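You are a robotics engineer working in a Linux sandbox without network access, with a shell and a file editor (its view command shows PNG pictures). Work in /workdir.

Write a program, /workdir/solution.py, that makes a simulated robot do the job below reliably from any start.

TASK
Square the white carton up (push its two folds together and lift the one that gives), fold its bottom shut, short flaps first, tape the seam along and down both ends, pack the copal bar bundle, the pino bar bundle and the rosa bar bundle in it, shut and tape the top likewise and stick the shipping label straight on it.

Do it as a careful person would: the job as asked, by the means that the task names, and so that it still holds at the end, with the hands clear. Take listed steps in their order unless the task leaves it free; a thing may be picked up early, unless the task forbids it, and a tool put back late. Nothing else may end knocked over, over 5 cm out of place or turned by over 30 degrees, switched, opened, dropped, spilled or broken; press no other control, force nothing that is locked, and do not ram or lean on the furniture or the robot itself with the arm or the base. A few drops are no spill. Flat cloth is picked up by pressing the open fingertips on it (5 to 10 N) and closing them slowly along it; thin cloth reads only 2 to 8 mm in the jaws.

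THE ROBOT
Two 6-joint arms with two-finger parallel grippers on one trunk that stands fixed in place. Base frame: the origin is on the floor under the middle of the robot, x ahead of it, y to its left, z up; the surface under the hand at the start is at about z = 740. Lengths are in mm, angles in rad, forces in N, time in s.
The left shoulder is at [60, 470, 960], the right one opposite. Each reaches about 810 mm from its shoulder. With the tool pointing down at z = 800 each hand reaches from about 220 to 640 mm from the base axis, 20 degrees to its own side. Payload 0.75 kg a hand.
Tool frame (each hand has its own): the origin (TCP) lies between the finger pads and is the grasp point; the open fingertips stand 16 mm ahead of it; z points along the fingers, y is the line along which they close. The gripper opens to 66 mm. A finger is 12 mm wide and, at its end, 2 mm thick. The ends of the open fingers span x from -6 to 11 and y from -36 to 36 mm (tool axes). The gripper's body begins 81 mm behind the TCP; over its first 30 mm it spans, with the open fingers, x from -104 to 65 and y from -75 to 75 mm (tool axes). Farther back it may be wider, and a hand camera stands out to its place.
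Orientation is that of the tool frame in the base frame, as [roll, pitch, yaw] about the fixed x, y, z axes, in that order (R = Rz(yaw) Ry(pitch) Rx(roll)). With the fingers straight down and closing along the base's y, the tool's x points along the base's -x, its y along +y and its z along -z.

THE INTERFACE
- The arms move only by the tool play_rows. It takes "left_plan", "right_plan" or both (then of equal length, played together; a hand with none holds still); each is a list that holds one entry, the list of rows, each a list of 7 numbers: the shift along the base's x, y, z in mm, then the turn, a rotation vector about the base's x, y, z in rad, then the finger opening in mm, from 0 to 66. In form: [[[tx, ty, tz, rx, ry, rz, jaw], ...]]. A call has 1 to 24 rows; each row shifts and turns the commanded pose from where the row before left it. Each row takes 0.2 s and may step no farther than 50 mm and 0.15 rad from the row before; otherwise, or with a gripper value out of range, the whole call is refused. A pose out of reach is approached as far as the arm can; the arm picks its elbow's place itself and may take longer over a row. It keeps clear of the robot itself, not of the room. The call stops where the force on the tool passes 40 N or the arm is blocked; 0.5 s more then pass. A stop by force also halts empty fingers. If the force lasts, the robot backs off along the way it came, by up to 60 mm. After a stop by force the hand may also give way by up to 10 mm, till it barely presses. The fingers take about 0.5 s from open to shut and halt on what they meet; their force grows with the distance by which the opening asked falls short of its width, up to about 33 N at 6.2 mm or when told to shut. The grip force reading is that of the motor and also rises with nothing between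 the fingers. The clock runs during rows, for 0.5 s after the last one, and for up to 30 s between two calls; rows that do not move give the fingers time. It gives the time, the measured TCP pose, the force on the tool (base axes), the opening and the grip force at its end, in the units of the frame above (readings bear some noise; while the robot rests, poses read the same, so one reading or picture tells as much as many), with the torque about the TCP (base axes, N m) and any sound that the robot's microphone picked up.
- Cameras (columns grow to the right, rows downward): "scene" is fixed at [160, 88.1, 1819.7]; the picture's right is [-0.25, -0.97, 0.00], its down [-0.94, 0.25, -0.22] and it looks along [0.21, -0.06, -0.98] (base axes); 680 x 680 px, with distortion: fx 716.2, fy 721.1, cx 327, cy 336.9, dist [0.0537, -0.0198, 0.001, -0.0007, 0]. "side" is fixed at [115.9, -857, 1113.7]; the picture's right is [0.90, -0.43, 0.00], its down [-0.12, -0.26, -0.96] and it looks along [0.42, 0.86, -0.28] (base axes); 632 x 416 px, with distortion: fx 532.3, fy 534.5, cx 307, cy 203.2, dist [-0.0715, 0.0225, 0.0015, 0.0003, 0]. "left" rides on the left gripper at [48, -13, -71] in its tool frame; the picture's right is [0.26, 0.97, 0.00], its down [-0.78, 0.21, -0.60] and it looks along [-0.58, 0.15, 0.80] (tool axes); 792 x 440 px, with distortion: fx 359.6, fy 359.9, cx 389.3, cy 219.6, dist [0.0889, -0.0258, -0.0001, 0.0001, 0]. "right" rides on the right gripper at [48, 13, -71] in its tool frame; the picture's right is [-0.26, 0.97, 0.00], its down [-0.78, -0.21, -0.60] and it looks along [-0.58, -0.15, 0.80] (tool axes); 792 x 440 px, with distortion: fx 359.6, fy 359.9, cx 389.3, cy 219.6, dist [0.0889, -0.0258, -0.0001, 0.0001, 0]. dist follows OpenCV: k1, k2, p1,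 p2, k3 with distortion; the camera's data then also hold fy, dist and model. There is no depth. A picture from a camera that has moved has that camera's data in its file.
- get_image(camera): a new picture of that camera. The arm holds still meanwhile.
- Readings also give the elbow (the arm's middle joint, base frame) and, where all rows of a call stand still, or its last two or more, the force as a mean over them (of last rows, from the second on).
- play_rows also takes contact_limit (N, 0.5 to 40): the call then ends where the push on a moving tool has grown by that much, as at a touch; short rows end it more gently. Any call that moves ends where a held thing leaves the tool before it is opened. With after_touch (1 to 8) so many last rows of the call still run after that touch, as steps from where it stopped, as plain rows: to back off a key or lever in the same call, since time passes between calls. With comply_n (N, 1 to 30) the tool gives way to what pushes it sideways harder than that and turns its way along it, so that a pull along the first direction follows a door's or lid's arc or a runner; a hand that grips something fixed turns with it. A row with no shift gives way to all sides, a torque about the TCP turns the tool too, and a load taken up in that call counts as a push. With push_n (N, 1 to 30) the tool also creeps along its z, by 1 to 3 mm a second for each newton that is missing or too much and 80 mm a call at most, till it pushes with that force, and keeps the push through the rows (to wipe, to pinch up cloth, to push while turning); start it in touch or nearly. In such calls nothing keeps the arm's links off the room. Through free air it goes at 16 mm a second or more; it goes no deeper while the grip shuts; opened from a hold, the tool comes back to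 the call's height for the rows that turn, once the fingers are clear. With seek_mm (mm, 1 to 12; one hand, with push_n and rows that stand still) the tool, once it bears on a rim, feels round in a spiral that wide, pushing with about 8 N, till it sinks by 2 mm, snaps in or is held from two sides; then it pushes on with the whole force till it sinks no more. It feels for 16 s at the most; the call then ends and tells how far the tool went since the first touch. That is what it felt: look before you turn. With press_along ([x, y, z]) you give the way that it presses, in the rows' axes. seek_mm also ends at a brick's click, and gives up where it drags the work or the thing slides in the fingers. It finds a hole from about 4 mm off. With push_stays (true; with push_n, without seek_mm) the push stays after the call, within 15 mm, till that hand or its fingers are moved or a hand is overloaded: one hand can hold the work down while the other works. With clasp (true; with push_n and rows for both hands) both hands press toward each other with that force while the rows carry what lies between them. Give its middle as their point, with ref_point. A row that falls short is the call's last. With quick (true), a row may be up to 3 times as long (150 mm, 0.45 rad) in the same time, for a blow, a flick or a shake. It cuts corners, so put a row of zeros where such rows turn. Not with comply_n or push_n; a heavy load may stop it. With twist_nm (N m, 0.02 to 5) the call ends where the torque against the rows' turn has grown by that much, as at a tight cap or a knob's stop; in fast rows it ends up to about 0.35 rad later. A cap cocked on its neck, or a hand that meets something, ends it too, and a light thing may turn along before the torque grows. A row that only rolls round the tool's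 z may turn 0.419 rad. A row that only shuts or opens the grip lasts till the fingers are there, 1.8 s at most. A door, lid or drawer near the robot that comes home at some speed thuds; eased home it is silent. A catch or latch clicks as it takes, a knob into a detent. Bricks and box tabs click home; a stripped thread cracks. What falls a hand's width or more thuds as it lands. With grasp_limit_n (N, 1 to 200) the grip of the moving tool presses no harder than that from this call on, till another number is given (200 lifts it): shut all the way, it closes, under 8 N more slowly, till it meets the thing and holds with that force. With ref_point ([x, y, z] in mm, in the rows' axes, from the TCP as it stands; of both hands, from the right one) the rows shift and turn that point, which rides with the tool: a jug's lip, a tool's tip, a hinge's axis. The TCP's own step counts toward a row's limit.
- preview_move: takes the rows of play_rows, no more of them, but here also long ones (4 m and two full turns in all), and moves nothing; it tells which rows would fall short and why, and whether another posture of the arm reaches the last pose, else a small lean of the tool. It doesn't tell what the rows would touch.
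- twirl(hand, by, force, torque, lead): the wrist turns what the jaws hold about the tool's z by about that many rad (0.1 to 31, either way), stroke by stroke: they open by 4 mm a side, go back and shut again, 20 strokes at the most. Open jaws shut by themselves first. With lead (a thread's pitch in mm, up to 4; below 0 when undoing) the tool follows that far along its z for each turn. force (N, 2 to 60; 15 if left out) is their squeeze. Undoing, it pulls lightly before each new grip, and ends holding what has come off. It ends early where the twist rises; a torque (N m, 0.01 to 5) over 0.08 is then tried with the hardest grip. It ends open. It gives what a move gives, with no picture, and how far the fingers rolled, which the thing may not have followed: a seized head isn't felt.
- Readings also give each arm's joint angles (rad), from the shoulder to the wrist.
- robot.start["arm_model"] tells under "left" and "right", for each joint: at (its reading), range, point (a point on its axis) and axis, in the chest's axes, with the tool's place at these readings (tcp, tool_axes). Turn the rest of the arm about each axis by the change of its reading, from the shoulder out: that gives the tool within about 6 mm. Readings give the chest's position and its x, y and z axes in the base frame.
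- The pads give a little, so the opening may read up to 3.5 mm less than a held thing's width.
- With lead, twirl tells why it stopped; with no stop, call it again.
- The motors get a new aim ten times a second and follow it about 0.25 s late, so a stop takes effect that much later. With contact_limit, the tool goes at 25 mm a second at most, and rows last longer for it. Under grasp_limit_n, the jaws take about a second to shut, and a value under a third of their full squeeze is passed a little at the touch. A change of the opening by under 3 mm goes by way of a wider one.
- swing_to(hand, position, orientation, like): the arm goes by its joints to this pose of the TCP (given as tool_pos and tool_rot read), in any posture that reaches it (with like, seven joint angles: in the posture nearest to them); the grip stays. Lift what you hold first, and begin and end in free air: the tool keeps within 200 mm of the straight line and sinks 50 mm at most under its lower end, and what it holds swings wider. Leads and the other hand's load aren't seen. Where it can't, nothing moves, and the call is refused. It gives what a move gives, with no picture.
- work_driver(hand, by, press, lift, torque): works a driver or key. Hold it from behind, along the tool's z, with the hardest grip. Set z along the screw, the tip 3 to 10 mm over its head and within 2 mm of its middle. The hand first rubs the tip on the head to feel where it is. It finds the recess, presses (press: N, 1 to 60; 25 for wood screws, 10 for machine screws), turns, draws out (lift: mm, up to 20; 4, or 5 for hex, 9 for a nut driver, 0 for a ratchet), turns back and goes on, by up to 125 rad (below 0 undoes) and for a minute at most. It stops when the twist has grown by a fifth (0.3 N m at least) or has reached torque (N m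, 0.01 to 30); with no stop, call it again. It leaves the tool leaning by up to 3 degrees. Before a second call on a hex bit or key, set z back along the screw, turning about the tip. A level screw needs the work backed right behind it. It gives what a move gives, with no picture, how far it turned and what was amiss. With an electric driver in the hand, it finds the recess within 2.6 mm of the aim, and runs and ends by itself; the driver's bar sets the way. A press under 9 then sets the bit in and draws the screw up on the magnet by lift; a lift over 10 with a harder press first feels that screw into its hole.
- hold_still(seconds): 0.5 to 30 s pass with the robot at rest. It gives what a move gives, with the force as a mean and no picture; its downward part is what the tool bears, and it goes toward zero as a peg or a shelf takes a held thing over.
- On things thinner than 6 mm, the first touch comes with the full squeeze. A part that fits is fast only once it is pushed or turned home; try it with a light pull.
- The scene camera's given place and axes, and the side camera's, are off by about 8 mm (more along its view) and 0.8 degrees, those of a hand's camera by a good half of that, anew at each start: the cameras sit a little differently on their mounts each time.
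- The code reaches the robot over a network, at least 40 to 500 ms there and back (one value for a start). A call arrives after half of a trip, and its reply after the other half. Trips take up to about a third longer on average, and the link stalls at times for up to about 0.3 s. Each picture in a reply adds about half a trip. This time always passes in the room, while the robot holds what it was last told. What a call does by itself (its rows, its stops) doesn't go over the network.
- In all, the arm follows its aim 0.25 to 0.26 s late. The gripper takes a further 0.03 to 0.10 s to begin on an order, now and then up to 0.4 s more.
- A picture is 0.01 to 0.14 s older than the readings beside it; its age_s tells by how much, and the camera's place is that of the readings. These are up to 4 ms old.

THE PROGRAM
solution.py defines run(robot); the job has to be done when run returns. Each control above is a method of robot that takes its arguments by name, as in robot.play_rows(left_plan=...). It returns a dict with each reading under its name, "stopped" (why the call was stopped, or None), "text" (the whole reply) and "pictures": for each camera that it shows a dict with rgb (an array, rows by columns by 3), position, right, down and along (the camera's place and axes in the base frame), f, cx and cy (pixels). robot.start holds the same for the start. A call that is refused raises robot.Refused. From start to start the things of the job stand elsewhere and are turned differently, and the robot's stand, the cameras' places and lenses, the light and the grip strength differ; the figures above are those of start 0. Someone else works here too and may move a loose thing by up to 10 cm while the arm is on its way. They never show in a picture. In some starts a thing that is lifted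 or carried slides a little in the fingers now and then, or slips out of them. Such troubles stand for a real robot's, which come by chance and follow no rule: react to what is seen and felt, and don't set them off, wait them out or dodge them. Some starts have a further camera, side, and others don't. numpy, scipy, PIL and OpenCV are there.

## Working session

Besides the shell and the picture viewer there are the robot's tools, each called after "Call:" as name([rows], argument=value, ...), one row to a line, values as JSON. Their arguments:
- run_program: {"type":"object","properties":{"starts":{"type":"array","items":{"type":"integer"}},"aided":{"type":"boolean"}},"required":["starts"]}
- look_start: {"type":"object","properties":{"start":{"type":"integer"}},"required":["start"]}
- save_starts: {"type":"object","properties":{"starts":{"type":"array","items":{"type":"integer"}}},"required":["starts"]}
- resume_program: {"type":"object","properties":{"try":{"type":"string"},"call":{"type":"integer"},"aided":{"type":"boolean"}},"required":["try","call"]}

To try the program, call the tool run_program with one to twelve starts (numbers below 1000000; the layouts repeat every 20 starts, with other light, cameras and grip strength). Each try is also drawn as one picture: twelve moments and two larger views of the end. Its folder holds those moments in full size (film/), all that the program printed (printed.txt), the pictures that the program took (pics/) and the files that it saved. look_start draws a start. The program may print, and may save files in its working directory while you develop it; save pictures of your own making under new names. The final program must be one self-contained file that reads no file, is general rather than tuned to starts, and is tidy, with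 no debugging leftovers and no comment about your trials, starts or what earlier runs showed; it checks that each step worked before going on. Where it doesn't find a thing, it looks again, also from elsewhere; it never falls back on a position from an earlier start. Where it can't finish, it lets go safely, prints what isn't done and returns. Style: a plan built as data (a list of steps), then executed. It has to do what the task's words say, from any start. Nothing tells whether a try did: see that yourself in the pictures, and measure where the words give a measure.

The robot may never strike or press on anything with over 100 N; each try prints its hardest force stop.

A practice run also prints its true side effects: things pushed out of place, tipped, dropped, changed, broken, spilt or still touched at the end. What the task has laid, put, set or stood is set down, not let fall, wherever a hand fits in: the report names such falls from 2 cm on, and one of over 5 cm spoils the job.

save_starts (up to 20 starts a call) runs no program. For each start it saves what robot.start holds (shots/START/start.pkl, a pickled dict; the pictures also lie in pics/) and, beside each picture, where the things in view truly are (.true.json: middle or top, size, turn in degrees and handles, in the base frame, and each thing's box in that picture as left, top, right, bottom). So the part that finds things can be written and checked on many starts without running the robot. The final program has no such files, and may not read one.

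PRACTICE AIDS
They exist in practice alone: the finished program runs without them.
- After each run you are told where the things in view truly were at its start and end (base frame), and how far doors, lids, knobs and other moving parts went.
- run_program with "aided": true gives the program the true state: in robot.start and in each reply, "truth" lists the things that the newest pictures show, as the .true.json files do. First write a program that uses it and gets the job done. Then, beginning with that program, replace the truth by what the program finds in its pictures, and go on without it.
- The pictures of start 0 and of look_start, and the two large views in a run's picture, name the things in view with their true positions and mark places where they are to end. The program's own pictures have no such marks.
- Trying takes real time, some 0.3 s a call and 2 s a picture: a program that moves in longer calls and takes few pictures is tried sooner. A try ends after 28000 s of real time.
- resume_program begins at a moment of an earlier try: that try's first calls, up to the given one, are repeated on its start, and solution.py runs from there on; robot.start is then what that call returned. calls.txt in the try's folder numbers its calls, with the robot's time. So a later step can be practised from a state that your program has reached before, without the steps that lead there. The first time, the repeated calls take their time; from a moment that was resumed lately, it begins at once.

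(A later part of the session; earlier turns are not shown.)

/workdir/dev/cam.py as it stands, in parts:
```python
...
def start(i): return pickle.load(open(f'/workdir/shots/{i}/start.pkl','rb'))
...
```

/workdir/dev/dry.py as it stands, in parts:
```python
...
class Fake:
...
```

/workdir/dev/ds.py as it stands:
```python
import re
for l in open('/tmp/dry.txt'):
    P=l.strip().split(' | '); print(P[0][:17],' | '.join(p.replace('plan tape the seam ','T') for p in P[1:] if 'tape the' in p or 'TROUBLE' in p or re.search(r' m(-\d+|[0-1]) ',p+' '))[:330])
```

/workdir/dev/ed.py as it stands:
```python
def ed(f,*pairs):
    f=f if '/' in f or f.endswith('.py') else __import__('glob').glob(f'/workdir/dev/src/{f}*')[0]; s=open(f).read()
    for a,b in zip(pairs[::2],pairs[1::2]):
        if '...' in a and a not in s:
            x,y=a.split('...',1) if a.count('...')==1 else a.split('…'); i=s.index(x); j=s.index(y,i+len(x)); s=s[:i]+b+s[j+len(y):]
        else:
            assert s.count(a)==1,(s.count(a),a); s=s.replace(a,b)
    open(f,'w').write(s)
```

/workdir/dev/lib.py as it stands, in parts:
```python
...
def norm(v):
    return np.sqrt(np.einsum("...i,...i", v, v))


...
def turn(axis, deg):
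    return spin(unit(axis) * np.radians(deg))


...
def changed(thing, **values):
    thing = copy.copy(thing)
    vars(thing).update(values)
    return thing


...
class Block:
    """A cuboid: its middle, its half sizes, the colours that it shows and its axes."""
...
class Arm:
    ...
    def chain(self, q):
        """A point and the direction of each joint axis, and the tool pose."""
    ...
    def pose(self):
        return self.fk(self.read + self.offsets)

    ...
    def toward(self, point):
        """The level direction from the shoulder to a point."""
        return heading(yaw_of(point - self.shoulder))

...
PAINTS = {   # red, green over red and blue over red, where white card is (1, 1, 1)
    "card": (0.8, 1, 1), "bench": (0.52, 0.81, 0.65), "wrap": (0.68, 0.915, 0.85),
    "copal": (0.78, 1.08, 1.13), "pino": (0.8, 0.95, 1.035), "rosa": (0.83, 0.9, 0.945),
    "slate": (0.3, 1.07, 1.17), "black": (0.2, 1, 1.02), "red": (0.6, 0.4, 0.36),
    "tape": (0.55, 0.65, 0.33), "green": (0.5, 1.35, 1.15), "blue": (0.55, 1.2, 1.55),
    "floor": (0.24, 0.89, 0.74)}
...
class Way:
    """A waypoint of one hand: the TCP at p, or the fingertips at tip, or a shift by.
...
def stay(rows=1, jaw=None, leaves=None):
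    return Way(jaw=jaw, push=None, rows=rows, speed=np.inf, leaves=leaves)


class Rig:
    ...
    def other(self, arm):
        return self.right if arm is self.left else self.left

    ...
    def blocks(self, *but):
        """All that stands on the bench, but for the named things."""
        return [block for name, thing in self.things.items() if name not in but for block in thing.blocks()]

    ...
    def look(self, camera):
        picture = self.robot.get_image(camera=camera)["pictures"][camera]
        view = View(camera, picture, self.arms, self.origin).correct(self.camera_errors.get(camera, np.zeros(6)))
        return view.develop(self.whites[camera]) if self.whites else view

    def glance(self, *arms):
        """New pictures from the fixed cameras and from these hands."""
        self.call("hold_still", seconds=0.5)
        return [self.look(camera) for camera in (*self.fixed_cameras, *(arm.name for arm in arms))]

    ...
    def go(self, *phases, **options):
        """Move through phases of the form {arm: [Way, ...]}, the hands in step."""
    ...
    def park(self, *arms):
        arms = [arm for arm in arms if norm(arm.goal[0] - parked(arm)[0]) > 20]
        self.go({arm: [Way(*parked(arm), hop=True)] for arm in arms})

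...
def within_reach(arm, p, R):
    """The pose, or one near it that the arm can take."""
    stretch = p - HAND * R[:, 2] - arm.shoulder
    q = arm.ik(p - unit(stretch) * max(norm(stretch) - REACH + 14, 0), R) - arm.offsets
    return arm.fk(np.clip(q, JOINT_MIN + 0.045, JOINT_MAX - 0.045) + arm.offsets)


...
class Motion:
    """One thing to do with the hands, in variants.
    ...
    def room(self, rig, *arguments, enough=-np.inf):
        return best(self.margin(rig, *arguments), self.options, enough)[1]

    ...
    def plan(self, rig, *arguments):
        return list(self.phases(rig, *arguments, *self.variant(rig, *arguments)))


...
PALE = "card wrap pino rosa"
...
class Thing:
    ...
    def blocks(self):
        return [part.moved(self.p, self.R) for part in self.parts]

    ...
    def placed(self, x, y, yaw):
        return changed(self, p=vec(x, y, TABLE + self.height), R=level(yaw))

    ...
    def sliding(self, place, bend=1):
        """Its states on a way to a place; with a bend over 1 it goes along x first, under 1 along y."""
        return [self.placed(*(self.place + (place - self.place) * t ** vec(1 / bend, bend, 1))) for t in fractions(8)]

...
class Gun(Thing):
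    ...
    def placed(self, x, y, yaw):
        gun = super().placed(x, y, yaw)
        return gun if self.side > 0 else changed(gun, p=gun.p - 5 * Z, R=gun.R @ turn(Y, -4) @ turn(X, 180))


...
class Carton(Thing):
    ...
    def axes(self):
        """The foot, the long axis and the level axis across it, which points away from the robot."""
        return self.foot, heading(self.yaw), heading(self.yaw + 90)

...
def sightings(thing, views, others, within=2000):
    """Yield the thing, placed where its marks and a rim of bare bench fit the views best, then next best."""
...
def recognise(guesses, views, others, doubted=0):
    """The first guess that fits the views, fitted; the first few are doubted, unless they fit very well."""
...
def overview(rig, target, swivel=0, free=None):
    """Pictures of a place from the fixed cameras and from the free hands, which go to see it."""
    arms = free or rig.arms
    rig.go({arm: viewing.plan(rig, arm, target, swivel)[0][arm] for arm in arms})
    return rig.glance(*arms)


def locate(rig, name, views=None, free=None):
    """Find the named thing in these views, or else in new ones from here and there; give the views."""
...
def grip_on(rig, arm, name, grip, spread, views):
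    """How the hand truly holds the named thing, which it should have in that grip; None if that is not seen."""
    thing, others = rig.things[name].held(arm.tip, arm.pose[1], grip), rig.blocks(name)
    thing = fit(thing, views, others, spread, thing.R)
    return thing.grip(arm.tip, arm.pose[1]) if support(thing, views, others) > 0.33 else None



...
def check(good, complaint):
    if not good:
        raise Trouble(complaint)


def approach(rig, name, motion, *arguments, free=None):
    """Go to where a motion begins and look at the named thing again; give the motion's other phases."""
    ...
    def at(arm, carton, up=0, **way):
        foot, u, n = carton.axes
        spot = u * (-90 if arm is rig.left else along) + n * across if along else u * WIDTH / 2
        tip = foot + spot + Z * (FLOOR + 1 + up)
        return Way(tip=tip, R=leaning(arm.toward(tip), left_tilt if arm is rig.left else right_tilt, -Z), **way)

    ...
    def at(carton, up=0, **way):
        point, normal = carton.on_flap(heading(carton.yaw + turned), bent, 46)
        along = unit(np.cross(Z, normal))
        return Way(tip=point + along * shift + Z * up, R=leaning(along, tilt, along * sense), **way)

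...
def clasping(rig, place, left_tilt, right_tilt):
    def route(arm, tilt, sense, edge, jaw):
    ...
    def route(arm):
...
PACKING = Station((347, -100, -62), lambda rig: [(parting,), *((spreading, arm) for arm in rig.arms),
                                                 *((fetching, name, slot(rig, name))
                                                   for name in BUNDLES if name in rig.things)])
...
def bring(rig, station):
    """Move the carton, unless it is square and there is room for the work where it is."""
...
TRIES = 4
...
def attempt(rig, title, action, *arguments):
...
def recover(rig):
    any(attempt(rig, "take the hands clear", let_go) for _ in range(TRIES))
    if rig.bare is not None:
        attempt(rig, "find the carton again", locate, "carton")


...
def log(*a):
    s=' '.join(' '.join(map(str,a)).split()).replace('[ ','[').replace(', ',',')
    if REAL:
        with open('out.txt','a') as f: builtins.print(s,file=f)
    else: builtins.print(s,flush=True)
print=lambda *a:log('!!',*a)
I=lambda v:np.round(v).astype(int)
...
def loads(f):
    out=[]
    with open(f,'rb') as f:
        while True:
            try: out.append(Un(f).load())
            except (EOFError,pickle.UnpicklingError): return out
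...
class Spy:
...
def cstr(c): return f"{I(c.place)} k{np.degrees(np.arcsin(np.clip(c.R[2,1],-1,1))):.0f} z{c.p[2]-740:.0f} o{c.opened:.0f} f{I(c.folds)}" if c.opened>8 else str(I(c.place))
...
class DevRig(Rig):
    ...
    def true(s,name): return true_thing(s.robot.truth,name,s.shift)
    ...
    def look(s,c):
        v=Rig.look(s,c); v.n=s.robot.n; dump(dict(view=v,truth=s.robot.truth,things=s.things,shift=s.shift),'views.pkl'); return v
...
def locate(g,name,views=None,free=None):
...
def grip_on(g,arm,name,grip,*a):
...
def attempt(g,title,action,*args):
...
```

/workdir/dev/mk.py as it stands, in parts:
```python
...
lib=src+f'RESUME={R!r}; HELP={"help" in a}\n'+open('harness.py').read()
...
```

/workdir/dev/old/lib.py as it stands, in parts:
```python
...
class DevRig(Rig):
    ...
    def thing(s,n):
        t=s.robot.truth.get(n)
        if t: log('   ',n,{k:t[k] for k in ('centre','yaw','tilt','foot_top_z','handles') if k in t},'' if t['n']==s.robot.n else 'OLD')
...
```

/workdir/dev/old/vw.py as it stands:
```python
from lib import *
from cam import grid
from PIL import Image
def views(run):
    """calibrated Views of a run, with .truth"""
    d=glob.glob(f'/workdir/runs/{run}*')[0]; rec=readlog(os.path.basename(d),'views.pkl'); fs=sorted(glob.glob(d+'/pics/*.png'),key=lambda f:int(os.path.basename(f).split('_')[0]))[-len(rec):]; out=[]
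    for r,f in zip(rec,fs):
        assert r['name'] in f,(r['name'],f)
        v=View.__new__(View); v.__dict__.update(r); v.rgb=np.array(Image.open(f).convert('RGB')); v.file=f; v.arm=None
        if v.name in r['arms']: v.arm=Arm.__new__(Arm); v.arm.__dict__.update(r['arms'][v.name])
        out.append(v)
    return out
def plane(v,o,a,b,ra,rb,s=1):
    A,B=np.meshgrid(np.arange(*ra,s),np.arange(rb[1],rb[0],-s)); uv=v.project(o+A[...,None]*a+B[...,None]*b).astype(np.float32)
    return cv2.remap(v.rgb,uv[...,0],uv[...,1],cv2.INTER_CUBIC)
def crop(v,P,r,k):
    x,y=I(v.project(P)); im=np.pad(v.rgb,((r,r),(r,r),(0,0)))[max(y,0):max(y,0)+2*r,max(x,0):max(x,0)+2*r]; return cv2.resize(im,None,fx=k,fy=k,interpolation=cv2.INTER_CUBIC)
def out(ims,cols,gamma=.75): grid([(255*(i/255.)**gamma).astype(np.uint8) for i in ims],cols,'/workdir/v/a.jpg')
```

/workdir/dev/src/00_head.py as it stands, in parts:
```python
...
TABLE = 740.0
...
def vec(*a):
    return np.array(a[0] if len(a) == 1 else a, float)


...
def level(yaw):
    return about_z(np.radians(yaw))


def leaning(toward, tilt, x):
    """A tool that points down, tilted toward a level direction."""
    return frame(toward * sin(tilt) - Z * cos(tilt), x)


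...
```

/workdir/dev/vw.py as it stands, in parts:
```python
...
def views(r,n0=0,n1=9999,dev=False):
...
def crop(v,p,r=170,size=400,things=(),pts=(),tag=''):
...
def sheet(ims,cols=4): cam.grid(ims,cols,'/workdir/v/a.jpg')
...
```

```bash
cd /workdir/dev; export OMP_NUM_THREADS=1; python3 - <<'E'
from ed import ed
ed('20','''        self.image = cv2.GaussianBlur(np.minimum(self.rgb / white, 255 / white.max()), (0, 0), 0.8) + 0.01
...PAINTS.values()], 0)
''','''        self.image = cv2.GaussianBlur(np.float32(np.minimum(self.rgb / white, 255 / white.max())), (0, 0), 0.8) + 0.01
        shade = np.dstack([0.13 * np.log(self.image[..., 0]), self.image[..., 1:] / self.image[..., :1]])
        named = np.float32([(0.13 * np.log(r), g, b) for r, g, b in PAINTS.values()])
        self.paints = np.uint8([norm(row[:, None] - named).argmin(1) for row in shade])
''')
ed('50','''    views = rig.album + [rig.look(arm.name) for arm in rig.arms]
''','''    views, rig.album = rig.album + [rig.look(arm.name) for arm in rig.arms], []
''')
ed('40','''    yaws = range(-90, 90, 4)
    parts = Block((0, 0, 12.5), (86.5, 17, 12), PALE + " copal"),

    @property
    def marks(self):
''','''    yaws = range(-90, 90, 4)
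    parts = Block((0, 0, 12.5), (86.5, 17, 12), PALE + " copal"),
    upturned = False   # then it shows two orange stripes in place of its band

    def guises(self):
        return [changed(self, upturned=upturned) for upturned in (False, True)]

    @property
    def marks(self):
        if self.upturned:
            return Block((0, 0, 24), (83, 6, 0), PALE), *(Block((0, y, 24), (70, 2, 0), "bench tape") for y in (12, -12))
''',
'''    side = 1                                     # -1 if it has fallen on the wrong side
''','''    side = 1                                     # -1 if it has fallen on the wrong side, 0 if on edge
''',
'''        if self.side < 0:
            return (Block((-3''','''        if not self.side:
            return Block((-3, 0, 41), (50, 13, 0), "red"), Block((132, 0, 98), (25, 20, 0), "tape")
        if self.side < 0:
            return (Block((-3''',
'for side in (1, -1)]','for side in (1, -1, 0)]',
'''        gun = super().placed(x, y, yaw)
        return gun if self.side > 0 else changed(gun, p=gun.p - 5 * Z, R=gun.R @ turn(Y, -4) @ turn(X, 180))
''','''        gun, (up, pitch, roll) = super().placed(x, y, yaw), {1: (0, 0, 0), -1: (-5, -4, 180), 0: (4, -21, -90)}[self.side]
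        return changed(gun, p=gun.p + Z * up, R=gun.R @ turn(Y, pitch) @ turn(X, roll))
''',
'''        return abs(self.R[2, 2]) < 0.9
''','''        return norm(self.R - self.placed(*self.place).R).max() > 0.4
''')
E
./mk.py; cat > t.py <<'E'
from vw import *
def test(r,name,n0,n1,within):
    vs=list(views(r,n0,n1,True)); v=vs[-1]; th=v.things[name]; others=[b for k,t in v.things.items() if k!=name for b in t.blocks()]; t=v.true(name); t0=time.time(); SUP.clear()
    searches=[sightings(g,vs,others,within) for g in th.guises()]
    f=recognise(itertools.chain([th],itertools.chain.from_iterable(zip(*searches))),vs,others,len(searches))
    log(r,n0,n1,SUP,f and (I(f.place),getattr(f,'side',None),getattr(f,'upturned',None)),'true',I(t.place),f'{time.time()-t0:.0f}s')
    return f,vs
if __name__=='__main__':
    for a in (326,329,120),(333,335,120),(338,341,160),(338,347,2000): test('078_101','rosa',*a)
    for a in (474,477,160),(480,482,160),(480,487,2000): f,vs=test('078_98','gun',*a)
    sheet([crop(v,f.p+100*f.R[:,0],200,400,[f]) for v in vs[:6]],3)
    for r in glob.glob('/workdir/runs/07[678]_*'):
        T=loads(r+'/marks.pkl')[-1]['truth']; builtins.print([t['centre'] for k,t in T.items() if 'canela' in k],end='')
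E
python3 t.py; cat /tmp/dry.txt | wc -l
```

```text
23 12:31
078_101 326 329 [0,0,6] (array([322,367,48]),None,True) true [321 367 50] 1s
078_101 333 335 [0,0,6] (array([321,369,49]),None,True) true [321 367 50] 1s
078_101 338 341 [0,1,5] (array([323,366,49]),None,True) true [321 367 50] 1s
078_101 338 347 [0,0,5] (array([323,366,49]),None,True) true [321 367 50] 5s
078_98 474 477 [0,1,0,5] (array([456,-429,-64]),0,None) true [457 -430 -65] 4s
078_98 480 482 [0,0,0,5,0,0,0,0,1,0,0,0,1] None true [457 -430 -65] 5s
078_98 480 487 [0,0,0,5] (array([456,-429,-65]),0,None) true [457 -430 -65] 8s
[[535.0, 613.0, 757.0]][[485.0, 713.0, 757.0]][[535.0, 713.0, 757.0]][[485.0, 713.0, 757.0]][[535.0, 563.0, 757.0]][[535.0, 563.0, 757.0]][[585.0, 613.0, 757.0]][[485.0, 713.0, 757.0]][[535.0, 613.0, 757.0]][[485.0, 613.0, 757.0]][[485.0, 713.0, 757.0]][[535.0, 663.0, 757.0]][[485.0, 663.0, 757.0]][[485.0, 713.0, 757.0]][[535.0, 663.0, 757.0]][[535.0, 613.0, 757.0]][[485.0, 713.0, 757.0]][[535.0, 613.0, 757.0]][[485.0, 713.0, 757.0]][[535.0, 763.0, 757.0]][[485.0, 663.0, 757.0]][[485.0, 713.0, 757.0]][][[535.0, 713.0, 757.0]][[585.0, 663.0, 757.0]][[535.0, 663.0, 757.0]][[485.0, 613.0, 757.0]][[535.0, 713.0, 757.0]][[485.0, 663.0, 757.0]][[585.0, 613.0, 757.0]][[485.0, 713.0, 757.0]][[485.0, 713.0, 757.0]][[535.0, 713.0, 757.0]][[535.0, 613.0, 757.0]]3
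```

View /workdir/v/a.jpg

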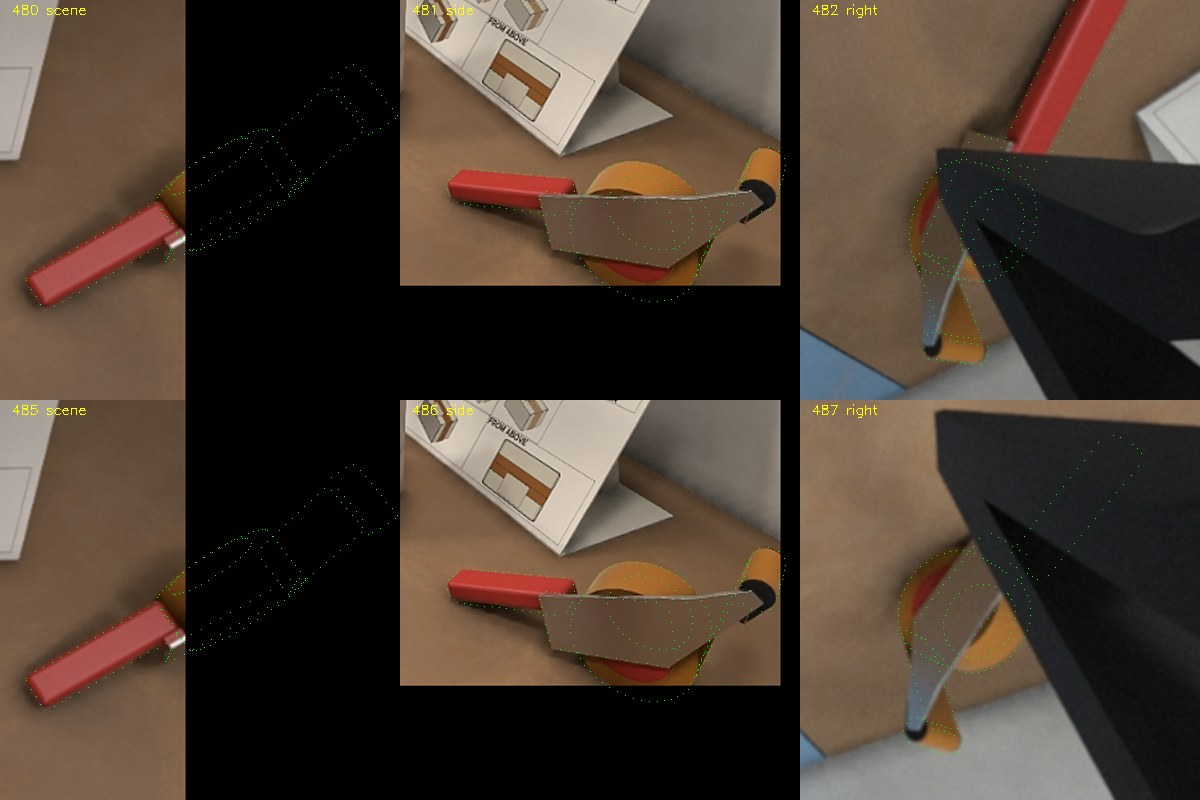

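```bash
cd /workdir/dev; export OMP_NUM_THREADS=1; python3 - <<'E'
from ed import ed
ed('40','''            return Block((0, 0, 24), (83, 6, 0), PALE), *(Block((0, y, 24), (70, 2, 0), "bench tape") for y in (12, -12))
''','''            stripes = (Block((0, y, 24), (70, 2, 0), "bench tape") for y in (12, -12))
            return Block((0, 0, 24), (83, 6, 0), PALE), *stripes
''','''        gun, (up, pitch, roll) = super().placed(x, y, yaw), {1: (0, 0, 0), -1: (-5, -4, 180), 0: (4, -21, -90)}[self.side]
''','''        gun = super().placed(x, y, yaw)
        up, pitch, roll = {1: (0, 0, 0), -1: (-5, -4, 180), 0: (4, -21, -90)}[self.side]
''')
ed('45','''            gathered += overview(rig, thing.foot + vec(shift, 0, min(thing.p[2] - TABLE, 115)), swivel, free)
            yield gathered, within
''','''            newest = overview(rig, thing.foot + vec(shift, 0, min(thing.p[2] - TABLE, 115)), swivel, free)
            gathered += newest
            yield gathered, within
        yield newest, within   # it may have moved meanwhile
''')
ed('55','''        views = rig.glance(arm)
        offset = band''','''        views = rig.glance(arm)
        if lying.upturned:
            return grip_on(rig, arm, name, meant, (8, 0, 3, 0, 6), views) or meant
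        offset = band''')
ed('60','''        return [at(start, 35, up=85, hop=True), at(start, 10), at(start, 0, 10, speed=15), stay(),
...route(rig.right, right_tilt, 1, 11, 50)}
''','''        return ([at(start, 35, up=85, hop=True)],
                [at(start, 10), at(start, 0, 10, speed=15), stay(),
                 *(at(carton, 0, 10, 3, speed=80, leaves=carton) for carton in path),
                 at(path[-1], 12, speed=40), at(path[-1], 45, up=100)])

    start, (foot, u, _), path = rig.carton, rig.carton.axes, rig.carton.sliding(place)
    for both in zip(routes(rig.left, left_tilt, -1, -6, 0), routes(rig.right, right_tilt, 1, 11, 50)):
        yield dict(zip(rig.arms, both))


@Motion("push the carton back", (35, 43, 25, 50))
def shoving(rig, arm, place, tilt):
    for phase in clasping.phases(rig, place, tilt, tilt):
        yield {arm: phase[arm]}


def shove(rig, place):
    """Push the carton along its length toward a place, with one hand."""
    carton, u = rig.carton, rig.carton.axes[1]
    along = (place - carton.place) @ u
    check(carton.stands and abs(along) > 30, "there is no room for the carton")
    arm = rig.left if along > 0 else rig.right
    rig.park(rig.other(arm))
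    rig.go(*approach(rig, "carton", shoving, arm, carton.place + 0.8 * along * u))
''','''    def route(arm, tilt, sense, edge, jaw):''','''    def routes(arm, tilt, sense, edge, jaw):''',
'''        rig.go(*roll)
        if shows''','''        rig.go(*roll)
        lag = rig.right.pose[0] - rig.right.goal[0]
        if lag[2] > 14:   # an edge of the carton has stuck on the bench
            rig.go({rig.right: [Way(by=lag + 15 * Z, speed=80), stay(3), Way(*rig.right.goal, speed=40), stay()]})
        if shows''')
ed('65','''def return_gun(rig):
''','''@Motion("tip the tape gun over", (1, -1), (15, 35, -10), (0, 90, -90), touches=("gun",),
        makeshift=lambda side, *_: side < 0)
def gun_tipping(rig, side, tilt, roll):
    gun = rig.things["gun"]
    top, away = gun.blocks()[1].p + 33 * Z, -side * gun.R[:, 2]
    lying = changed(gun, side=side).placed(*gun.place + 47 * away - 24 * side * Z)
    R = leaning(rig.right.toward(top), tilt, -rig.right.toward(top)) @ level(roll)
    yield {rig.right: [Way(tip=top - 60 * away + 70 * Z, R=R, jaw=0, hop=True), Way(tip=top - 60 * away),
                       Way(tip=top + 18 * away, speed=30), stay(3), Way(by=90 * Z, leaves=lying)]}


def return_gun(rig):
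''','''    if rig.things["gun"].astray:
        lift, lay''','''    if rig.things["gun"].side == 0:
        rig.go(*gun_tipping.plan(rig))
        locate(rig, "gun", free=[rig.right])
    if rig.things["gun"].astray:
        lift, lay''')
ed('70','''        check(more > -3, "there is no room for the carton")
...        locate(rig, "carton")
''','''        check(attempt < 2, "the carton does not stay where it is put")
        if more < -3:
            shove(rig, station.usual)
            locate(rig, "carton")
            continue
        if attempt and mover.room(rig, place + miss) > 0:
            place = place + miss
        rig.go(*approach(rig, "carton", mover, place))
        locate(rig, "carton")
''','''        rig.go({arm: [Way(jaw=None if arm.carried[0] else min(arm.width + 10, 66), rows=3),
...grasp_limit_n=200)
''','''        p, R = arm.goal
        away = [Way(*within_reach(arm, p + Z * up - R[:, 2] * back, R), speed=60) for up, back in ((25, 15), (75, 45))]
        jaw = None if arm.carried[0] else min(arm.width + 12, 66)
        rig.go({arm: [Way(jaw=jaw, rows=4), *away[:1 + (p[2] < TABLE + 220)]]}, grasp_limit_n=200)
''')
E
./mk.py; sed -n '/^def leaning/,/^$/p;/^def frame/,/^$/p' src/00_head.py; sleep 200; python3 ds.py | cut -c1-400
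```

```text
23 12:33
def frame(z, x):
    """The rotation with this z axis whose x axis lies nearest to x."""
    z = unit(z)
    x = unit(vec(x) - z * (z @ x))
    return np.stack([x, np.cross(z, x), z], 1)

def leaning(toward, tilt, x):
    """A tool that points down, tilted toward a level direction."""
    return frame(toward * sin(tilt) - Z * cos(tilt), x)

*20 sim735 cpu27  13:T78 (0,-60,48) m28 | 29:T72 (0,-60,48) m10 thing
*23 sim748 cpu97  13:T78 (0,-60,48) m19 | 29:T72 (0,-45,48) m9 thing
*26 sim726 cpu76  13:T78 (0,-60,48) m16 | 29:T72 (0,-45,48) m9 thing
*31 sim758 cpu33  13:T78 (0,-60,48) m28 | 29:T72 (0,-60,48) m10 thing
*34 sim767 cpu60  13:T78 (0,-60,48) m19 | 29:T72 (0,-45,48) m9 thing
*38 sim758 cpu72  13:T78 (0,-60,48) m20 | 29:T72 (0,-45,48) m9 thing
*30 sim735 cpu200 9:plan carry the carton by its short flaps (45,0,1,-1) m-2 l.reach[18] | 13:T72 (0,-60,48) m7 r.reach[101] | 25:work [337 -186 -52] m-0 46s | 25:work [337 -186 -52] m-0 45s | 29:T68 (-3,-60,48) m-0 thing
*39 sim773 cpu71  13:T78 (0,-60,48) m19 | 29:T72 (0,-45,48) m9 thing
```

```bash
cd /workdir/dev; export OMP_NUM_THREADS=1; ./mk.py dev '078_98:#477' '078_101:#329' '078_86:#410'
```

```text
resume 078_start98 477
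resume 078_start101 329
resume 078_start86 410
23 12:36
```

Call:
resume_program(try="078_start98", call=477, aided=true)

```text
start 98: the program ran to its end; ended at 1768 s after 383 calls; force stops 0; side effects: none; picture: runs/080_start98/film.png
truly, at the start (base frame, mm): white carton middle [342.0, -158.0, 742.0], turned -108.0 degrees; copal bar bundle middle [462.0, 18.0, 753.0], turned -92.0 degrees; white carton inside top [302.0, -145.0, 808.0], turned -108.0 degrees; pino bar bundle middle [336.0, 107.0, 753.0], turned -76.0 degrees; rosa bar bundle middle [352.0, 254.0, 753.0], turned 155.0 degrees; shipping label middle [513.0, 184.0, 815.0], turned -94.0 degrees; label feeder middle [551.0, 181.0, 777.0], turned -94.0 degrees; white carton left bottom flap middle [280.0, -96.0, 748.0], turned to 0.0 degrees (shut 90.0, open 0.0); white carton front bottom flap middle [264.0, -133.0, 742.0], turned to 0.0 degrees (shut 90.0, open 0.0); white carton left wall middle [354.0, -120.0, 748.0], turned to 2.0 degrees (shut 90.0, open 0.0); white carton left top flap middle [428.0, -144.0, 748.0], turned to 0.0 degrees (shut 90.0, open 0.0); white carton back bottom flap middle [224.0, -257.0, 750.0], turned to 0.0 degrees (shut 90.0, open 0.0); white carton front top flap middle [419.0, -183.0, 742.0], turned to 0.0 degrees (shut 90.0, open 0.0); white carton back wall middle [302.0, -282.0, 750.0], turned to 178.0 degrees (shut 90.0, open 0.0); white carton right bottom flap middle [216.0, -296.0, 744.0], turned to -0.0 degrees (shut 90.0, open 0.0); white carton right wall middle [289.0, -320.0, 744.0], turned to 2.0 degrees (shut 90.0, open 0.0)
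truly, at the end (base frame, mm): white carton middle [288.0, -217.0, 790.0], turned 131.0 degrees; pino bar bundle middle [377.0, -145.0, 760.0], turned 42.0 degrees; shipping label middle [314.0, -186.0, 840.0], turned -139.0 degrees; red tape gun middle [415.0, -514.0, 769.0], turned 8.0 degrees; clear sliding lid middle [365.0, 668.0, 749.0], turned -90.0 degrees; white carton left top flap middle [383.0, -226.0, 834.0], turned to 89.9 degrees (shut 90.0, open 0.0); white carton front top flap middle [312.0, -195.0, 838.0], turned to 90.3 degrees (shut 90.0, open 0.0); white carton left wall middle [406.0, -250.0, 790.0], turned to 87.1 degrees (shut 90.0, open 0.0); canela bar bundle middle [535.0, 663.0, 757.0], turned 0.0 degrees; white carton back top flap middle [359.0, -145.0, 838.0], turned to 90.2 degrees (shut 90.0, open 0.0); white carton front bottom flap middle [312.0, -195.0, 742.0], turned to 90.0 degrees (shut 90.0, open 0.0); white carton right top flap middle [288.0, -114.0, 833.0], turned to 91.6 degrees (shut 90.0, open 0.0)
truly, parts that move: white carton left bottom flap turns from 90 (shut) to 0 (open) degrees: 0 at the start, -0.1 to 146.4 on the way, 89.6 at the end; white carton front bottom flap turns from 90 (shut) to 0 (open) degrees: 0 at the start, -0.1 to 90.4 on the way, 90 at the end; white carton left wall turns from 90 (shut) to 0 (open) degrees: 2 at the start, 2 to 135 on the way, 87.1 at the end; white carton left top flap turns from 90 (shut) to 0 (open) degrees: 0 at the start, 0 to 146.7 on the way, 89.9 at the end; white carton back bottom flap turns from 90 (shut) to 0 (open) degrees: 0 at the start, -0.4 to 90.4 on the way, 90 at the end; white carton front top flap turns from 90 (shut) to 0 (open) degrees: 0 at the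 start, -80.3 to 90.4 on the way, 90.3 at the end; white carton back wall turns from 90 (shut) to 0 (open) degrees: 178 at the start, 45 to 178 on the way, 92.9 at the end; white carton right bottom flap turns from 90 (shut) to 0 (open) degrees: -0 at the start, -1.1 to 152.6 on the way, 89.7 at the end
```

```bash
cd /workdir/dev; head -24 ../runs/080_start98/out.txt | cut -c1-170; ./f 080 200; python3 tl.py 080 | cut -c1-250
```

```text
=8 return_gun #477 942s
see gun #487 [456 -428 -65] s[0,0,0,5,0] moved[91 219 84] err[-1 2 3 0]
see gun #495 [366 -460 -88] s[4,8] moved[-47 -12 1] err[-2 2 1 0]
see gun #500 [365 -460 -88] s[8] moved[-1 0 0] err[-3 2 2 0]
see gun #513 [343 -543 9] s[8] moved[10 3 0] err[0 4 0 0]
=9 bring #513 1022s
choose work [337 -150 -40] m12 2s
see carton #519 [359 -145 -41] k-90 z113 o86 f[91 90 92 90] s[7,2,2] moved[-1 0 0] err[-1 1 -1 0 -1 0 -2 1 0]
see carton #527 [341 -147 -36] k-90 z114 o87 f[91 90 92 90] s[7,7,7] moved[4 3 4] err[-1 1 0 0 0 0 -2 2 0]
choose work [337 -150 -40] m10 3s
see carton #533 [341 -147 -36] k-89 z113 o86 f[90 90 92 90] s[8] moved[0 0 0] err[-1 1 -1 0 -1 0 -2 2 0]
see carton #541 [333 -151 -40] k-90 z114 o87 f[91 90 93 90] s[7,7,7] moved[0 2 4] err[-1 1 1 0 0 1 -2 3 0]
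=10 fold_short_flaps #541 1070s [334 -152 -40] k-90 z114 o87 f[90 92 90 90]
=11 fold_long_flaps #541 1070s
see carton #552 [334 -151 -39] k-88 z113 o86 f[90 90 91 90] s[8] moved[1 0 0] err[0 2 -1 1 -1 0 -2 0 0]
=12 take_gun #552 1098s [334 -153 -40] k-90 z114 o87 f[90 92 90 90]
see gun #558 [343 -543 9] s[7,7,0,1] moved[0 0 0] err[0 3 -1 0]
=13 tape_seam #563 1125s [334 -152 -40] k-90 z114 o87 f[90 92 90 90]
plan tape the seam 78 (0,-60,48) m22
grip gun #571 meant[44 0 -16]/51.0/0.0/t0 seen[42 0 -20]/51.2/0.1/t-1 true[44 -2 -16]/51.3/-0.4/t2 s[6] w21.8 roller err[2 -3 6]
heard #573 {'rip': 1}
heard #574 {'rip': 2,'snap': 1}
heard #576 {'rip': 1}
heard #579 {'rip': 3}
* 080_start98
=33 stick_label #835 1708s
see carton #857 [336 -171 -48] k90 z51 o88 f[91 90 92 90] s[7,7,8] moved[-1 1 0] err[0 2 1 0 1 0 -1 1 0]
!! The carton is packed,taped and labelled.
END [337 -172 -48] k90 z50 o87 f[90 92 90 90] low [90 90 90 90] copal[-6 -48 8]/1/0 pino[9 48 8]/1/0 rosa[2 1 8]/-2/0 label[-2 -27 100]/-0/0
080_98 563 ok [42 0 -20]/51.2/0.1/t-1 e[2 -3 6] 17r[-138 3 -51]-64 18r[-123 -8 -43]-59~ 24r[-89 4 12]-17~~S 2r[-86 -1 11]-18 7r[-32 0 13]-17~ 24r[126 -4 0]45~~~ 24r[135 -9 -46]71~ 24r[121 -3 -66]69 13r[137 -4 -46]17 9r[201 0 53]-1S
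080_98 798 ok [48 0 -22]/50.3/0.0/t-1 e[0 -4 0] 15r[-138 3 -50]-54 18r[-122 -3 -44]-60~~~~S 24r[-89 -3 12]-17~~~ 2r[-89 1 11]-18 7r[-31 3 11]-17~ 24r[125 -3 2]46~~~ 24r[135 0 -40]63~ 23r[122 0 -58]60~~~S 11r[137 0 -44]16 9r[193 1 56]1S
```

Call:
resume_program(try="078_start86", call=410, aided=true)

```text
start 86: the program ran to its end; ended at 1404 s after 245 calls; force stops 5, the hardest at 44 N; side effects: none; picture: runs/081_start86/film.png
truly, at the start (base frame, mm): white carton middle [298.0, -111.0, 742.0], turned -95.0 degrees; copal bar bundle middle [306.0, 66.0, 753.0], turned -93.0 degrees; white carton inside top [256.0, -107.0, 808.0], turned -95.0 degrees; pino bar bundle middle [328.0, 143.0, 753.0], turned -83.0 degrees; rosa bar bundle middle [290.0, 225.0, 753.0], turned -90.0 degrees; shipping label middle [487.0, 179.0, 815.0], turned -78.0 degrees; white carton left wall middle [301.0, -71.0, 748.0], turned to 2.0 degrees (shut 90.0, open 0.0); white carton left top flap middle [378.0, -77.0, 748.0], turned to 0.0 degrees (shut 90.0, open 0.0); white carton front top flap middle [379.0, -118.0, 742.0], turned to 0.0 degrees (shut 90.0, open 0.0); white carton back wall middle [287.0, -240.0, 750.0], turned to 178.0 degrees (shut 90.0, open 0.0); white carton back top flap middle [368.0, -247.0, 750.0], turned to 0.0 degrees (shut 90.0, open 0.0); white carton left bottom flap middle [224.0, -65.0, 748.0], turned to 0.0 degrees (shut 90.0, open 0.0); white carton front bottom flap middle [217.0, -104.0, 742.0], turned to 0.0 degrees (shut 90.0, open 0.0); white carton back bottom flap middle [206.0, -234.0, 750.0], turned to 0.0 degrees (shut 90.0, open 0.0); label feeder middle [524.0, 187.0, 777.0], turned -78.0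 degrees; leaflet middle [674.0, -169.0, 873.0], turned -92.0 degrees
truly, at the end (base frame, mm): white carton middle [503.0, -101.0, 742.0], turned 127.0 degrees; copal bar bundle middle [307.0, 313.0, 753.0], turned -92.0 degrees; pino bar bundle middle [328.0, 145.0, 753.0], turned -82.0 degrees; rosa bar bundle middle [290.0, 225.0, 753.0], turned -90.0 degrees; shipping label middle [487.0, 179.0, 815.0], turned -78.0 degrees; white carton back top flap middle [442.0, -155.0, 878.0], turned to -4.6 degrees (shut 90.0, open 0.0); white carton back wall middle [506.0, -105.0, 875.0], turned to 87.8 degrees (shut 90.0, open 0.0); white carton right top flap middle [379.0, -66.0, 808.0], turned to 0.8 degrees (shut 90.0, open 0.0); white carton right wall middle [440.0, -18.0, 809.0], turned to 92.2 degrees (shut 90.0, open 0.0); white carton right bottom flap middle [495.0, -18.0, 807.0], turned to 90.4 degrees (shut 90.0, open 0.0); white carton back bottom flap middle [561.0, -64.0, 849.0], turned to 52.7 degrees (shut 90.0, open 0.0); white carton left top flap middle [509.0, -235.0, 809.0], turned to -0.3 degrees (shut 90.0, open 0.0); white carton front top flap middle [439.0, -150.0, 745.0], turned to 5.7 degrees (shut 90.0, open 0.0); white carton left bottom flap middle [586.0, -134.0, 810.0], turned to 88.4 degrees (shut 90.0, open 0.0); white carton front bottom flap middle [557.0, -60.0, 769.0], turned to 53.9 degrees (shut 90.0, open 0.0); label feeder middle [524.0, 187.0, 777.0], turned -78.0 degrees
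truly, parts that move: white carton left wall turns from 90 (shut) to 0 (open) degrees: 2 at the start, 2 to 92.7 on the way, 92.2 at the end; white carton left top flap turns from 90 (shut) to 0 (open) degrees: 0 at the start, -0.3 to 0 on the way, -0.3 at the end; white carton front top flap turns from 90 (shut) to 0 (open) degrees: 0 at the start, -0.8 to 9.4 on the way, 5.7 at the end; white carton back wall turns from 90 (shut) to 0 (open) degrees: 178 at the start, 87.2 to 178 on the way, 87.8 at the end; white carton back top flap turns from 90 (shut) to 0 (open) degrees: 0 at the start, -7.2 to 1.5 on the way, -4.6 at the end; white carton left bottom flap turns from 90 (shut) to 0 (open) degrees: 0 at the start, 0 to 90.6 on the way, 88.4 at the end; white carton front bottom flap turns from 90 (shut) to 0 (open) degrees: 0 at the start, 0 to 89.8 on the way, 53.9 at the end; white carton back bottom flap turns from 90 (shut) to 0 (open) degrees: 0 at the start, 0 to 90.4 on the way, 52.7 at the end
```

Call:
resume_program(try="078_start101", call=329, aided=true)

```text
start 101: the program ran to its end; ended at 871 s after 137 calls; force stops 0; side effects: none; picture: runs/082_start101/film.png
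truly, at the start (base frame, mm): white carton middle [391.0, -101.0, 742.0], turned -114.0 degrees; copal bar bundle middle [405.0, 73.0, 753.0], turned -89.0 degrees; white carton inside top [352.0, -84.0, 808.0], turned -114.0 degrees; pino bar bundle middle [351.0, 158.0, 753.0], turned -96.0 degrees; rosa bar bundle middle [362.0, 300.0, 753.0], turned 138.0 degrees; shipping label middle [544.0, 186.0, 815.0], turned -104.0 degrees; white carton front bottom flap middle [316.0, -68.0, 742.0], turned to 0.0 degrees (shut 90.0, open 0.0); white carton left bottom flap middle [336.0, -33.0, 748.0], turned to 0.0 degrees (shut 90.0, open 0.0); white carton left wall middle [407.0, -64.0, 748.0], turned to 2.0 degrees (shut 90.0, open 0.0); white carton back bottom flap middle [264.0, -186.0, 750.0], turned to 0.0 degrees (shut 90.0, open 0.0); white carton back wall middle [338.0, -219.0, 750.0], turned to 178.0 degrees (shut 90.0, open 0.0); white carton front top flap middle [465.0, -134.0, 742.0], turned to 0.0 degrees (shut 90.0, open 0.0); white carton right bottom flap middle [251.0, -225.0, 744.0], turned to -0.0 degrees (shut 90.0, open 0.0); white carton left top flap middle [478.0, -95.0, 748.0], turned to 0.0 degrees (shut 90.0, open 0.0); white carton right wall middle [322.0, -256.0, 744.0], turned to 2.0 degrees (shut 90.0, open 0.0); white carton back top flap middle [412.0, -252.0, 750.0], turned to 0.0 degrees (shut 90.0, open 0.0)
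truly, at the end (base frame, mm): white carton middle [281.0, -230.0, 790.0], turned 128.0 degrees; pino bar bundle middle [367.0, -154.0, 760.0], turned -142.0 degrees; shipping label middle [304.0, -206.0, 840.0], turned -142.0 degrees; red tape gun middle [427.0, -474.0, 769.0], turned -15.0 degrees; white carton left top flap middle [376.0, -245.0, 834.0], turned to 89.9 degrees (shut 90.0, open 0.0); white carton left wall middle [398.0, -271.0, 790.0], turned to 87.8 degrees (shut 90.0, open 0.0); white carton front top flap middle [307.0, -209.0, 838.0], turned to 90.2 degrees (shut 90.0, open 0.0); clear sliding lid middle [365.0, 718.0, 749.0], turned -90.0 degrees; white carton back top flap middle [357.0, -164.0, 838.0], turned to 90.3 degrees (shut 90.0, open 0.0); canela bar bundle middle [535.0, 713.0, 757.0], turned 0.0 degrees; white carton front bottom flap middle [307.0, -209.0, 742.0], turned to 90.0 degrees (shut 90.0, open 0.0); white carton right top flap middle [287.0, -128.0, 833.0], turned to 91.5 degrees (shut 90.0, open 0.0)
truly, parts that move: white carton front bottom flap turns from 90 (shut) to 0 (open) degrees: 0 at the start, -0.3 to 90.4 on the way, 90 at the end; white carton left bottom flap turns from 90 (shut) to 0 (open) degrees: 0 at the start, -0.3 to 146.4 on the way, 89.6 at the end; white carton left wall turns from 90 (shut) to 0 (open) degrees: 2 at the start, 2 to 135 on the way, 87.8 at the end; white carton back bottom flap turns from 90 (shut) to 0 (open) degrees: 0 at the start, -0.6 to 90.4 on the way, 90 at the end; white carton back wall turns from 90 (shut) to 0 (open) degrees: 178 at the start, 45 to 178 on the way, 92.2 at the end; white carton front top flap turns from 90 (shut) to 0 (open) degrees: 0 at the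 start, -75.9 to 90.4 on the way, 90.2 at the end; white carton right bottom flap turns from 90 (shut) to 0 (open) degrees: -0 at the start, -1.3 to 153 on the way, 89.7 at the end; white carton left top flap turns from 90 (shut) to 0 (open) degrees: 0 at the start, 0 to 147 on the way, 89.9 at the end
```

```bash
cd /workdir/dev; echo 081; head -30 ../runs/081_start86/out.txt | cut -c1-190; echo 082; head -8 ../runs/082_start101/out.txt | cut -c1-190; ./f 082 200; ls ../runs/081_start86/film
```

```text
081
=17 turn_over #410 876s [404 -237 -68] k90 z50 o89 f[1 0 -1 6]
=18 bring #410 876s
choose work [329 -136 -50] m-4 44s
plan push the carton back (25,) m-8 r.b[422 -428 766][1,37]
!! Could not place the carton to pack it: there is no room to push the carton back.
see carton #422 [436 -44 -53] k88 z47 o92 f[2 0 1 3] s[1,5,6] moved[32 196 15] err[-4 -2 -67 0 4 -51 -92 -52 -85] BAD
=18 bring #422 925s [440 -42 -53] k-90 z114 o89 f[52 91 53 88]
=19 spread_long_flaps #422 925s
LOST carton #445 [4,3,4,4,3,1,1,1,1,4,5,4] [462 -28 -49] k-0 z69 o87 f[52 90 53 88]
!! Could not spread the long top flaps: the carton is not to be seen.
LOST carton #466 [4,4,4,4,4,1,1,1,1,4,4,4] [462 -28 -49] k-0 z69 o87 f[52 90 53 88]
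!! Could not find the carton again: the carton is not to be seen.
=18 bring #466 1025s [462 -28 -49] k-0 z69 o87 f[52 90 53 88]
=19 spread_long_flaps #466 1025s
=20 pack #466 1025s
see copal #472 [299 308 -2] s[8] moved[0 0 0] err[0 0 -2 -1]
grip copal #478 meant[16 0 14]/28.0/-0.0/t-0 seen[17 0 17]/29.2/-0.0/t-0 true[18 -2 13]/28.0/-0.0/t-0 s[5] w33.4
grip copal #484 meant[15 0 14]/28.0/-0.0/t-0 seen[15 0 12]/27.4/-0.0/t-0 true[17 0 12]/28.0/-0.0/t-0 s[7] w33.4
#485 play_rows | l [446 -91 883] F[0 1 4] w33 | r [317 -496 1044] F[1 1 0] w66
!! Could not pack the copal bundle: a move was cut short (stopped in row 13 (left hand): the force on the tool passed its limit at 40 N (the readings are from after the stop); the commanded 
LOST carton #512 [4,4,4,3,4,1,1,1,1,4,5,4] [472 -43 -50] k0 z69 o91 f[6 1 -5 0]
!! Could not find the carton again: the carton is not to be seen.
=20 pack #512 1118s [472 -43 -50] k0 z69 o91 f[6 1 -5 0]
see copal #518 [302 311 -2] s[8] moved[3 3 0] err[0 0 -2 -1]
grip copal #524 meant[14 0 14]/28.0/-0.0/t-0 seen[15 0 12]/25.9/-0.0/t-0 true[21 -2 11]/28.0/-0.0/t-0 s[5] w33.4
grip copal #530 meant[14 0 14]/28.0/-0.0/t-0 seen[14 0 10]/27.1/0.0/t-0 true[20 0 9]/28.0/0.0/t-0 s[6] w33.4
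#531 play_rows | l [441 -91 883] F[-1 1 5] w33 | r [317 -500 1042] F[0 0 -1] w66
!! Could not pack the copal bundle: a move was cut short (stopped in row 12 (left hand): the force on the tool passed its limit at 40 N (the readings are from after the stop); the commanded 
LOST carton #558 [4,4,4,3,3,2,2,1,1,4,5,4] [483 -63 -51] k-0 z69 o91 f[52 90 53 88]
!! Could not find the carton again: the carton is not to be seen.
082
=23 pack #329 573s [349 -80 -69] k90 z50 o88 f[-46 0 -48 8]
see rosa #335 [321 369 49] s[0,0,6] moved[-46 72 3] err[0 2 -1 0]
see rosa #340 [321 368 47] s[7,7,7] moved[-1 0 -2] err[0 1 -1 -3]
grip rosa #346 meant[20 0 14]/28.0/0.0/t0 seen[20 0 11]/26.7/-0.0/t0 true[22 0 12]/28.0/-0.0/t0 s[6] w33.4
grip rosa #352 meant[20 0 14]/28.0/0.0/t0 seen[18 0 12]/27.1/0.0/t-0 true[22 0 12]/28.0/0.0/t-0 s[6] w33.4
see carton #358 [350 -81 -70] k90 z50 o88 f[-48 0 -45 8] s[7,1,1] moved[1 -1 0] err[0 -1 -1 0 0 -2 0 3 0]
=24 return_gun #358 608s [350 -81 -69] k90 z50 o88 f[-46 0 -48 8]
=25 bring #358 608s
* 082_start101
=33 stick_label #441 811s
see carton #463 [334 -191 -53] k89 z51 o87 f[92 90 89 89] s[7,7,7] moved[-1 1 0] err[-1 -1 1 0 0 2 -2 -2 0]
!! The carton is packed,taped and labelled.
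END [335 -189 -52] k90 z50 o88 f[90 92 90 90] low [90 90 90 90] copal[-4 -48 8]/-0/0 pino[-4 48 8]/-0/0 rosa[-5 0 8]/2/180 label[-2 -34 100]/-0/0
00_318s.png
01_440s.png
02_545s.png
03_757s.png
04_925s.png
05_1025s.png
06_1097s.png
07_1193s.png
08_1245s.png
09_1333s.png
10_1383s.png
11_1404s.png
```

View /workdir/runs/081_start86/film.png

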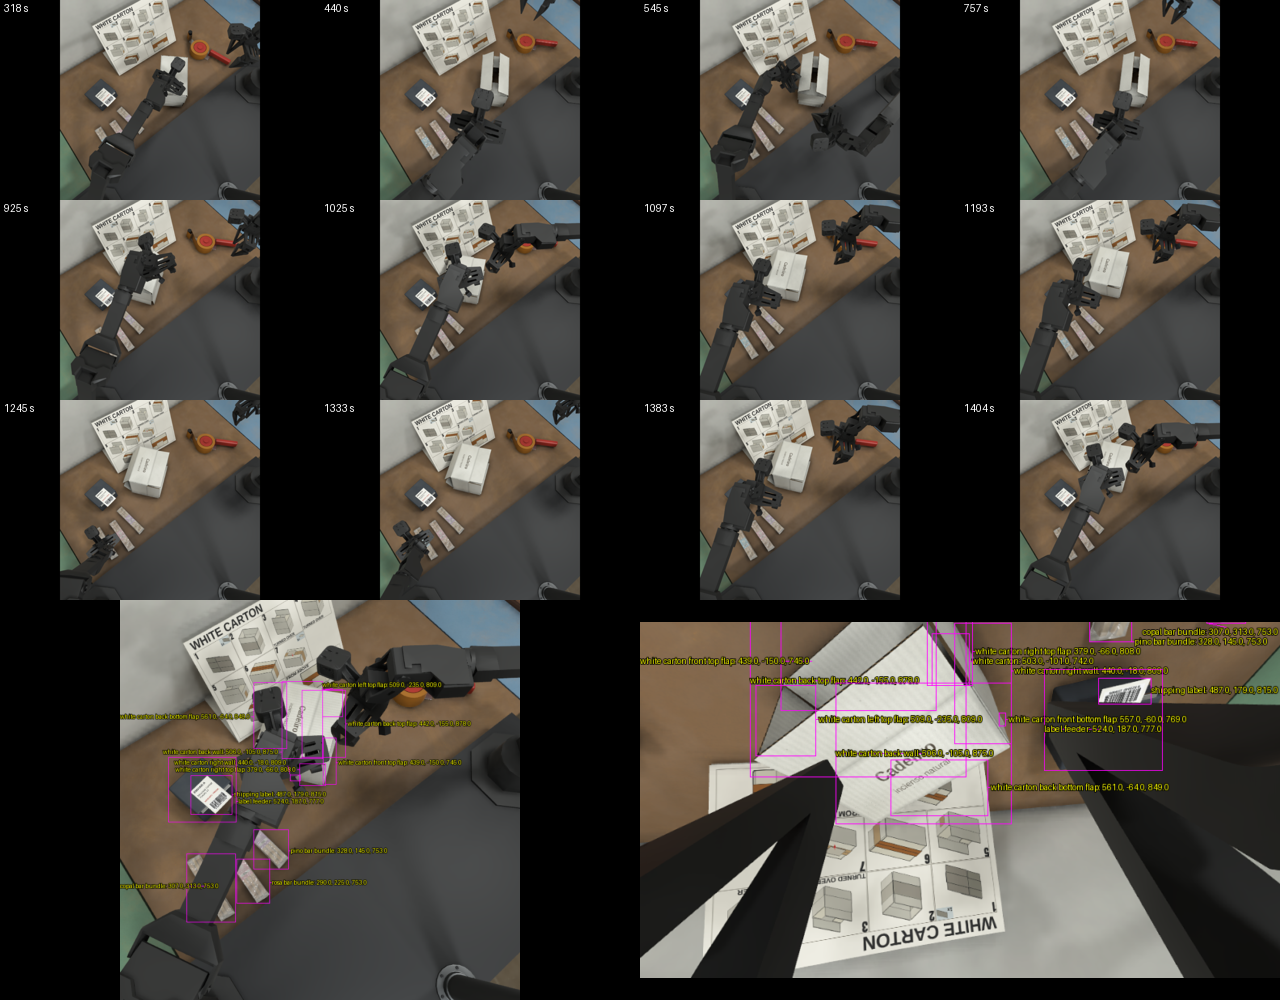

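```bash
cd /workdir/dev; export OMP_NUM_THREADS=1; grep -c "find the carton again" ../runs/07[3-9]*/out.txt | grep -v ":0"; python3 - <<'E'
from ed import ed
ed('70','''def recover(rig):
...locate, "carton")
''','''def recover(rig):
    """Take the hands clear and look for the carton; tell whether the work can go on."""
    def insist(*step):
        return any(attempt(rig, *step) for _ in range(TRIES))

    insist("take the hands clear", let_go)
    return rig.bare is None or insist("find the carton again", locate, "carton")
''','''        recover(rig)
        failures[step] += 1
        if failures[step] == TRIES:
''','''        failures[step] += 1
        if not recover(rig) or failures[step] == TRIES:
''')
ed('60','''def clasping(rig, place, left_tilt, right_tilt):''','''def clasping(rig, place, left_tilt, right_tilt, depth=60):''',
'(start.rim - 60)','(start.rim - depth)',
'''(35, 43, 25, 50))
def shoving(rig, arm, place, tilt):
    for phase in clasping.phases(rig, place, tilt, tilt):''','''(35, 43, 25, 15), (60, 35, 15))
def shoving(rig, arm, place, tilt, depth):
    for phase in clasping.phases(rig, place, tilt, tilt, depth):''')
E
./mk.py; cat > t.py <<'E'
from dry import *
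g=[m for m in loads('/workdir/runs/078_start86/marks.pkl') if m['n']==410][0]['rig']; g.robot=Spy(Fake(g)); lib.TALK=99
bring(g,PACKING); log(cstr(g.carton))
E
timeout 250 python3 t.py | grep -v travel | cut -c1-150; ./mk.py dev; awk 'length>120{print FILENAME": "FNR}' src/*
```

```text
23 14:19
choose work [329 -136 -50] m-4 51s
plan push the carton back (35,15) m26
plan look at the bench 0 (210,1070,0) m93
plan look at the bench 0 (210,1070,0) m96
choose work [329 -136 -50] m-4 49s
plan push the carton back (35,60) m11
plan look at the bench 0 (210,1070,0) m96
plan look at the bench 0 (210,1070,0) m96
[349 -106 -68] k89 z49 o89 f[-2 1 -1 5]
23 14:21
```

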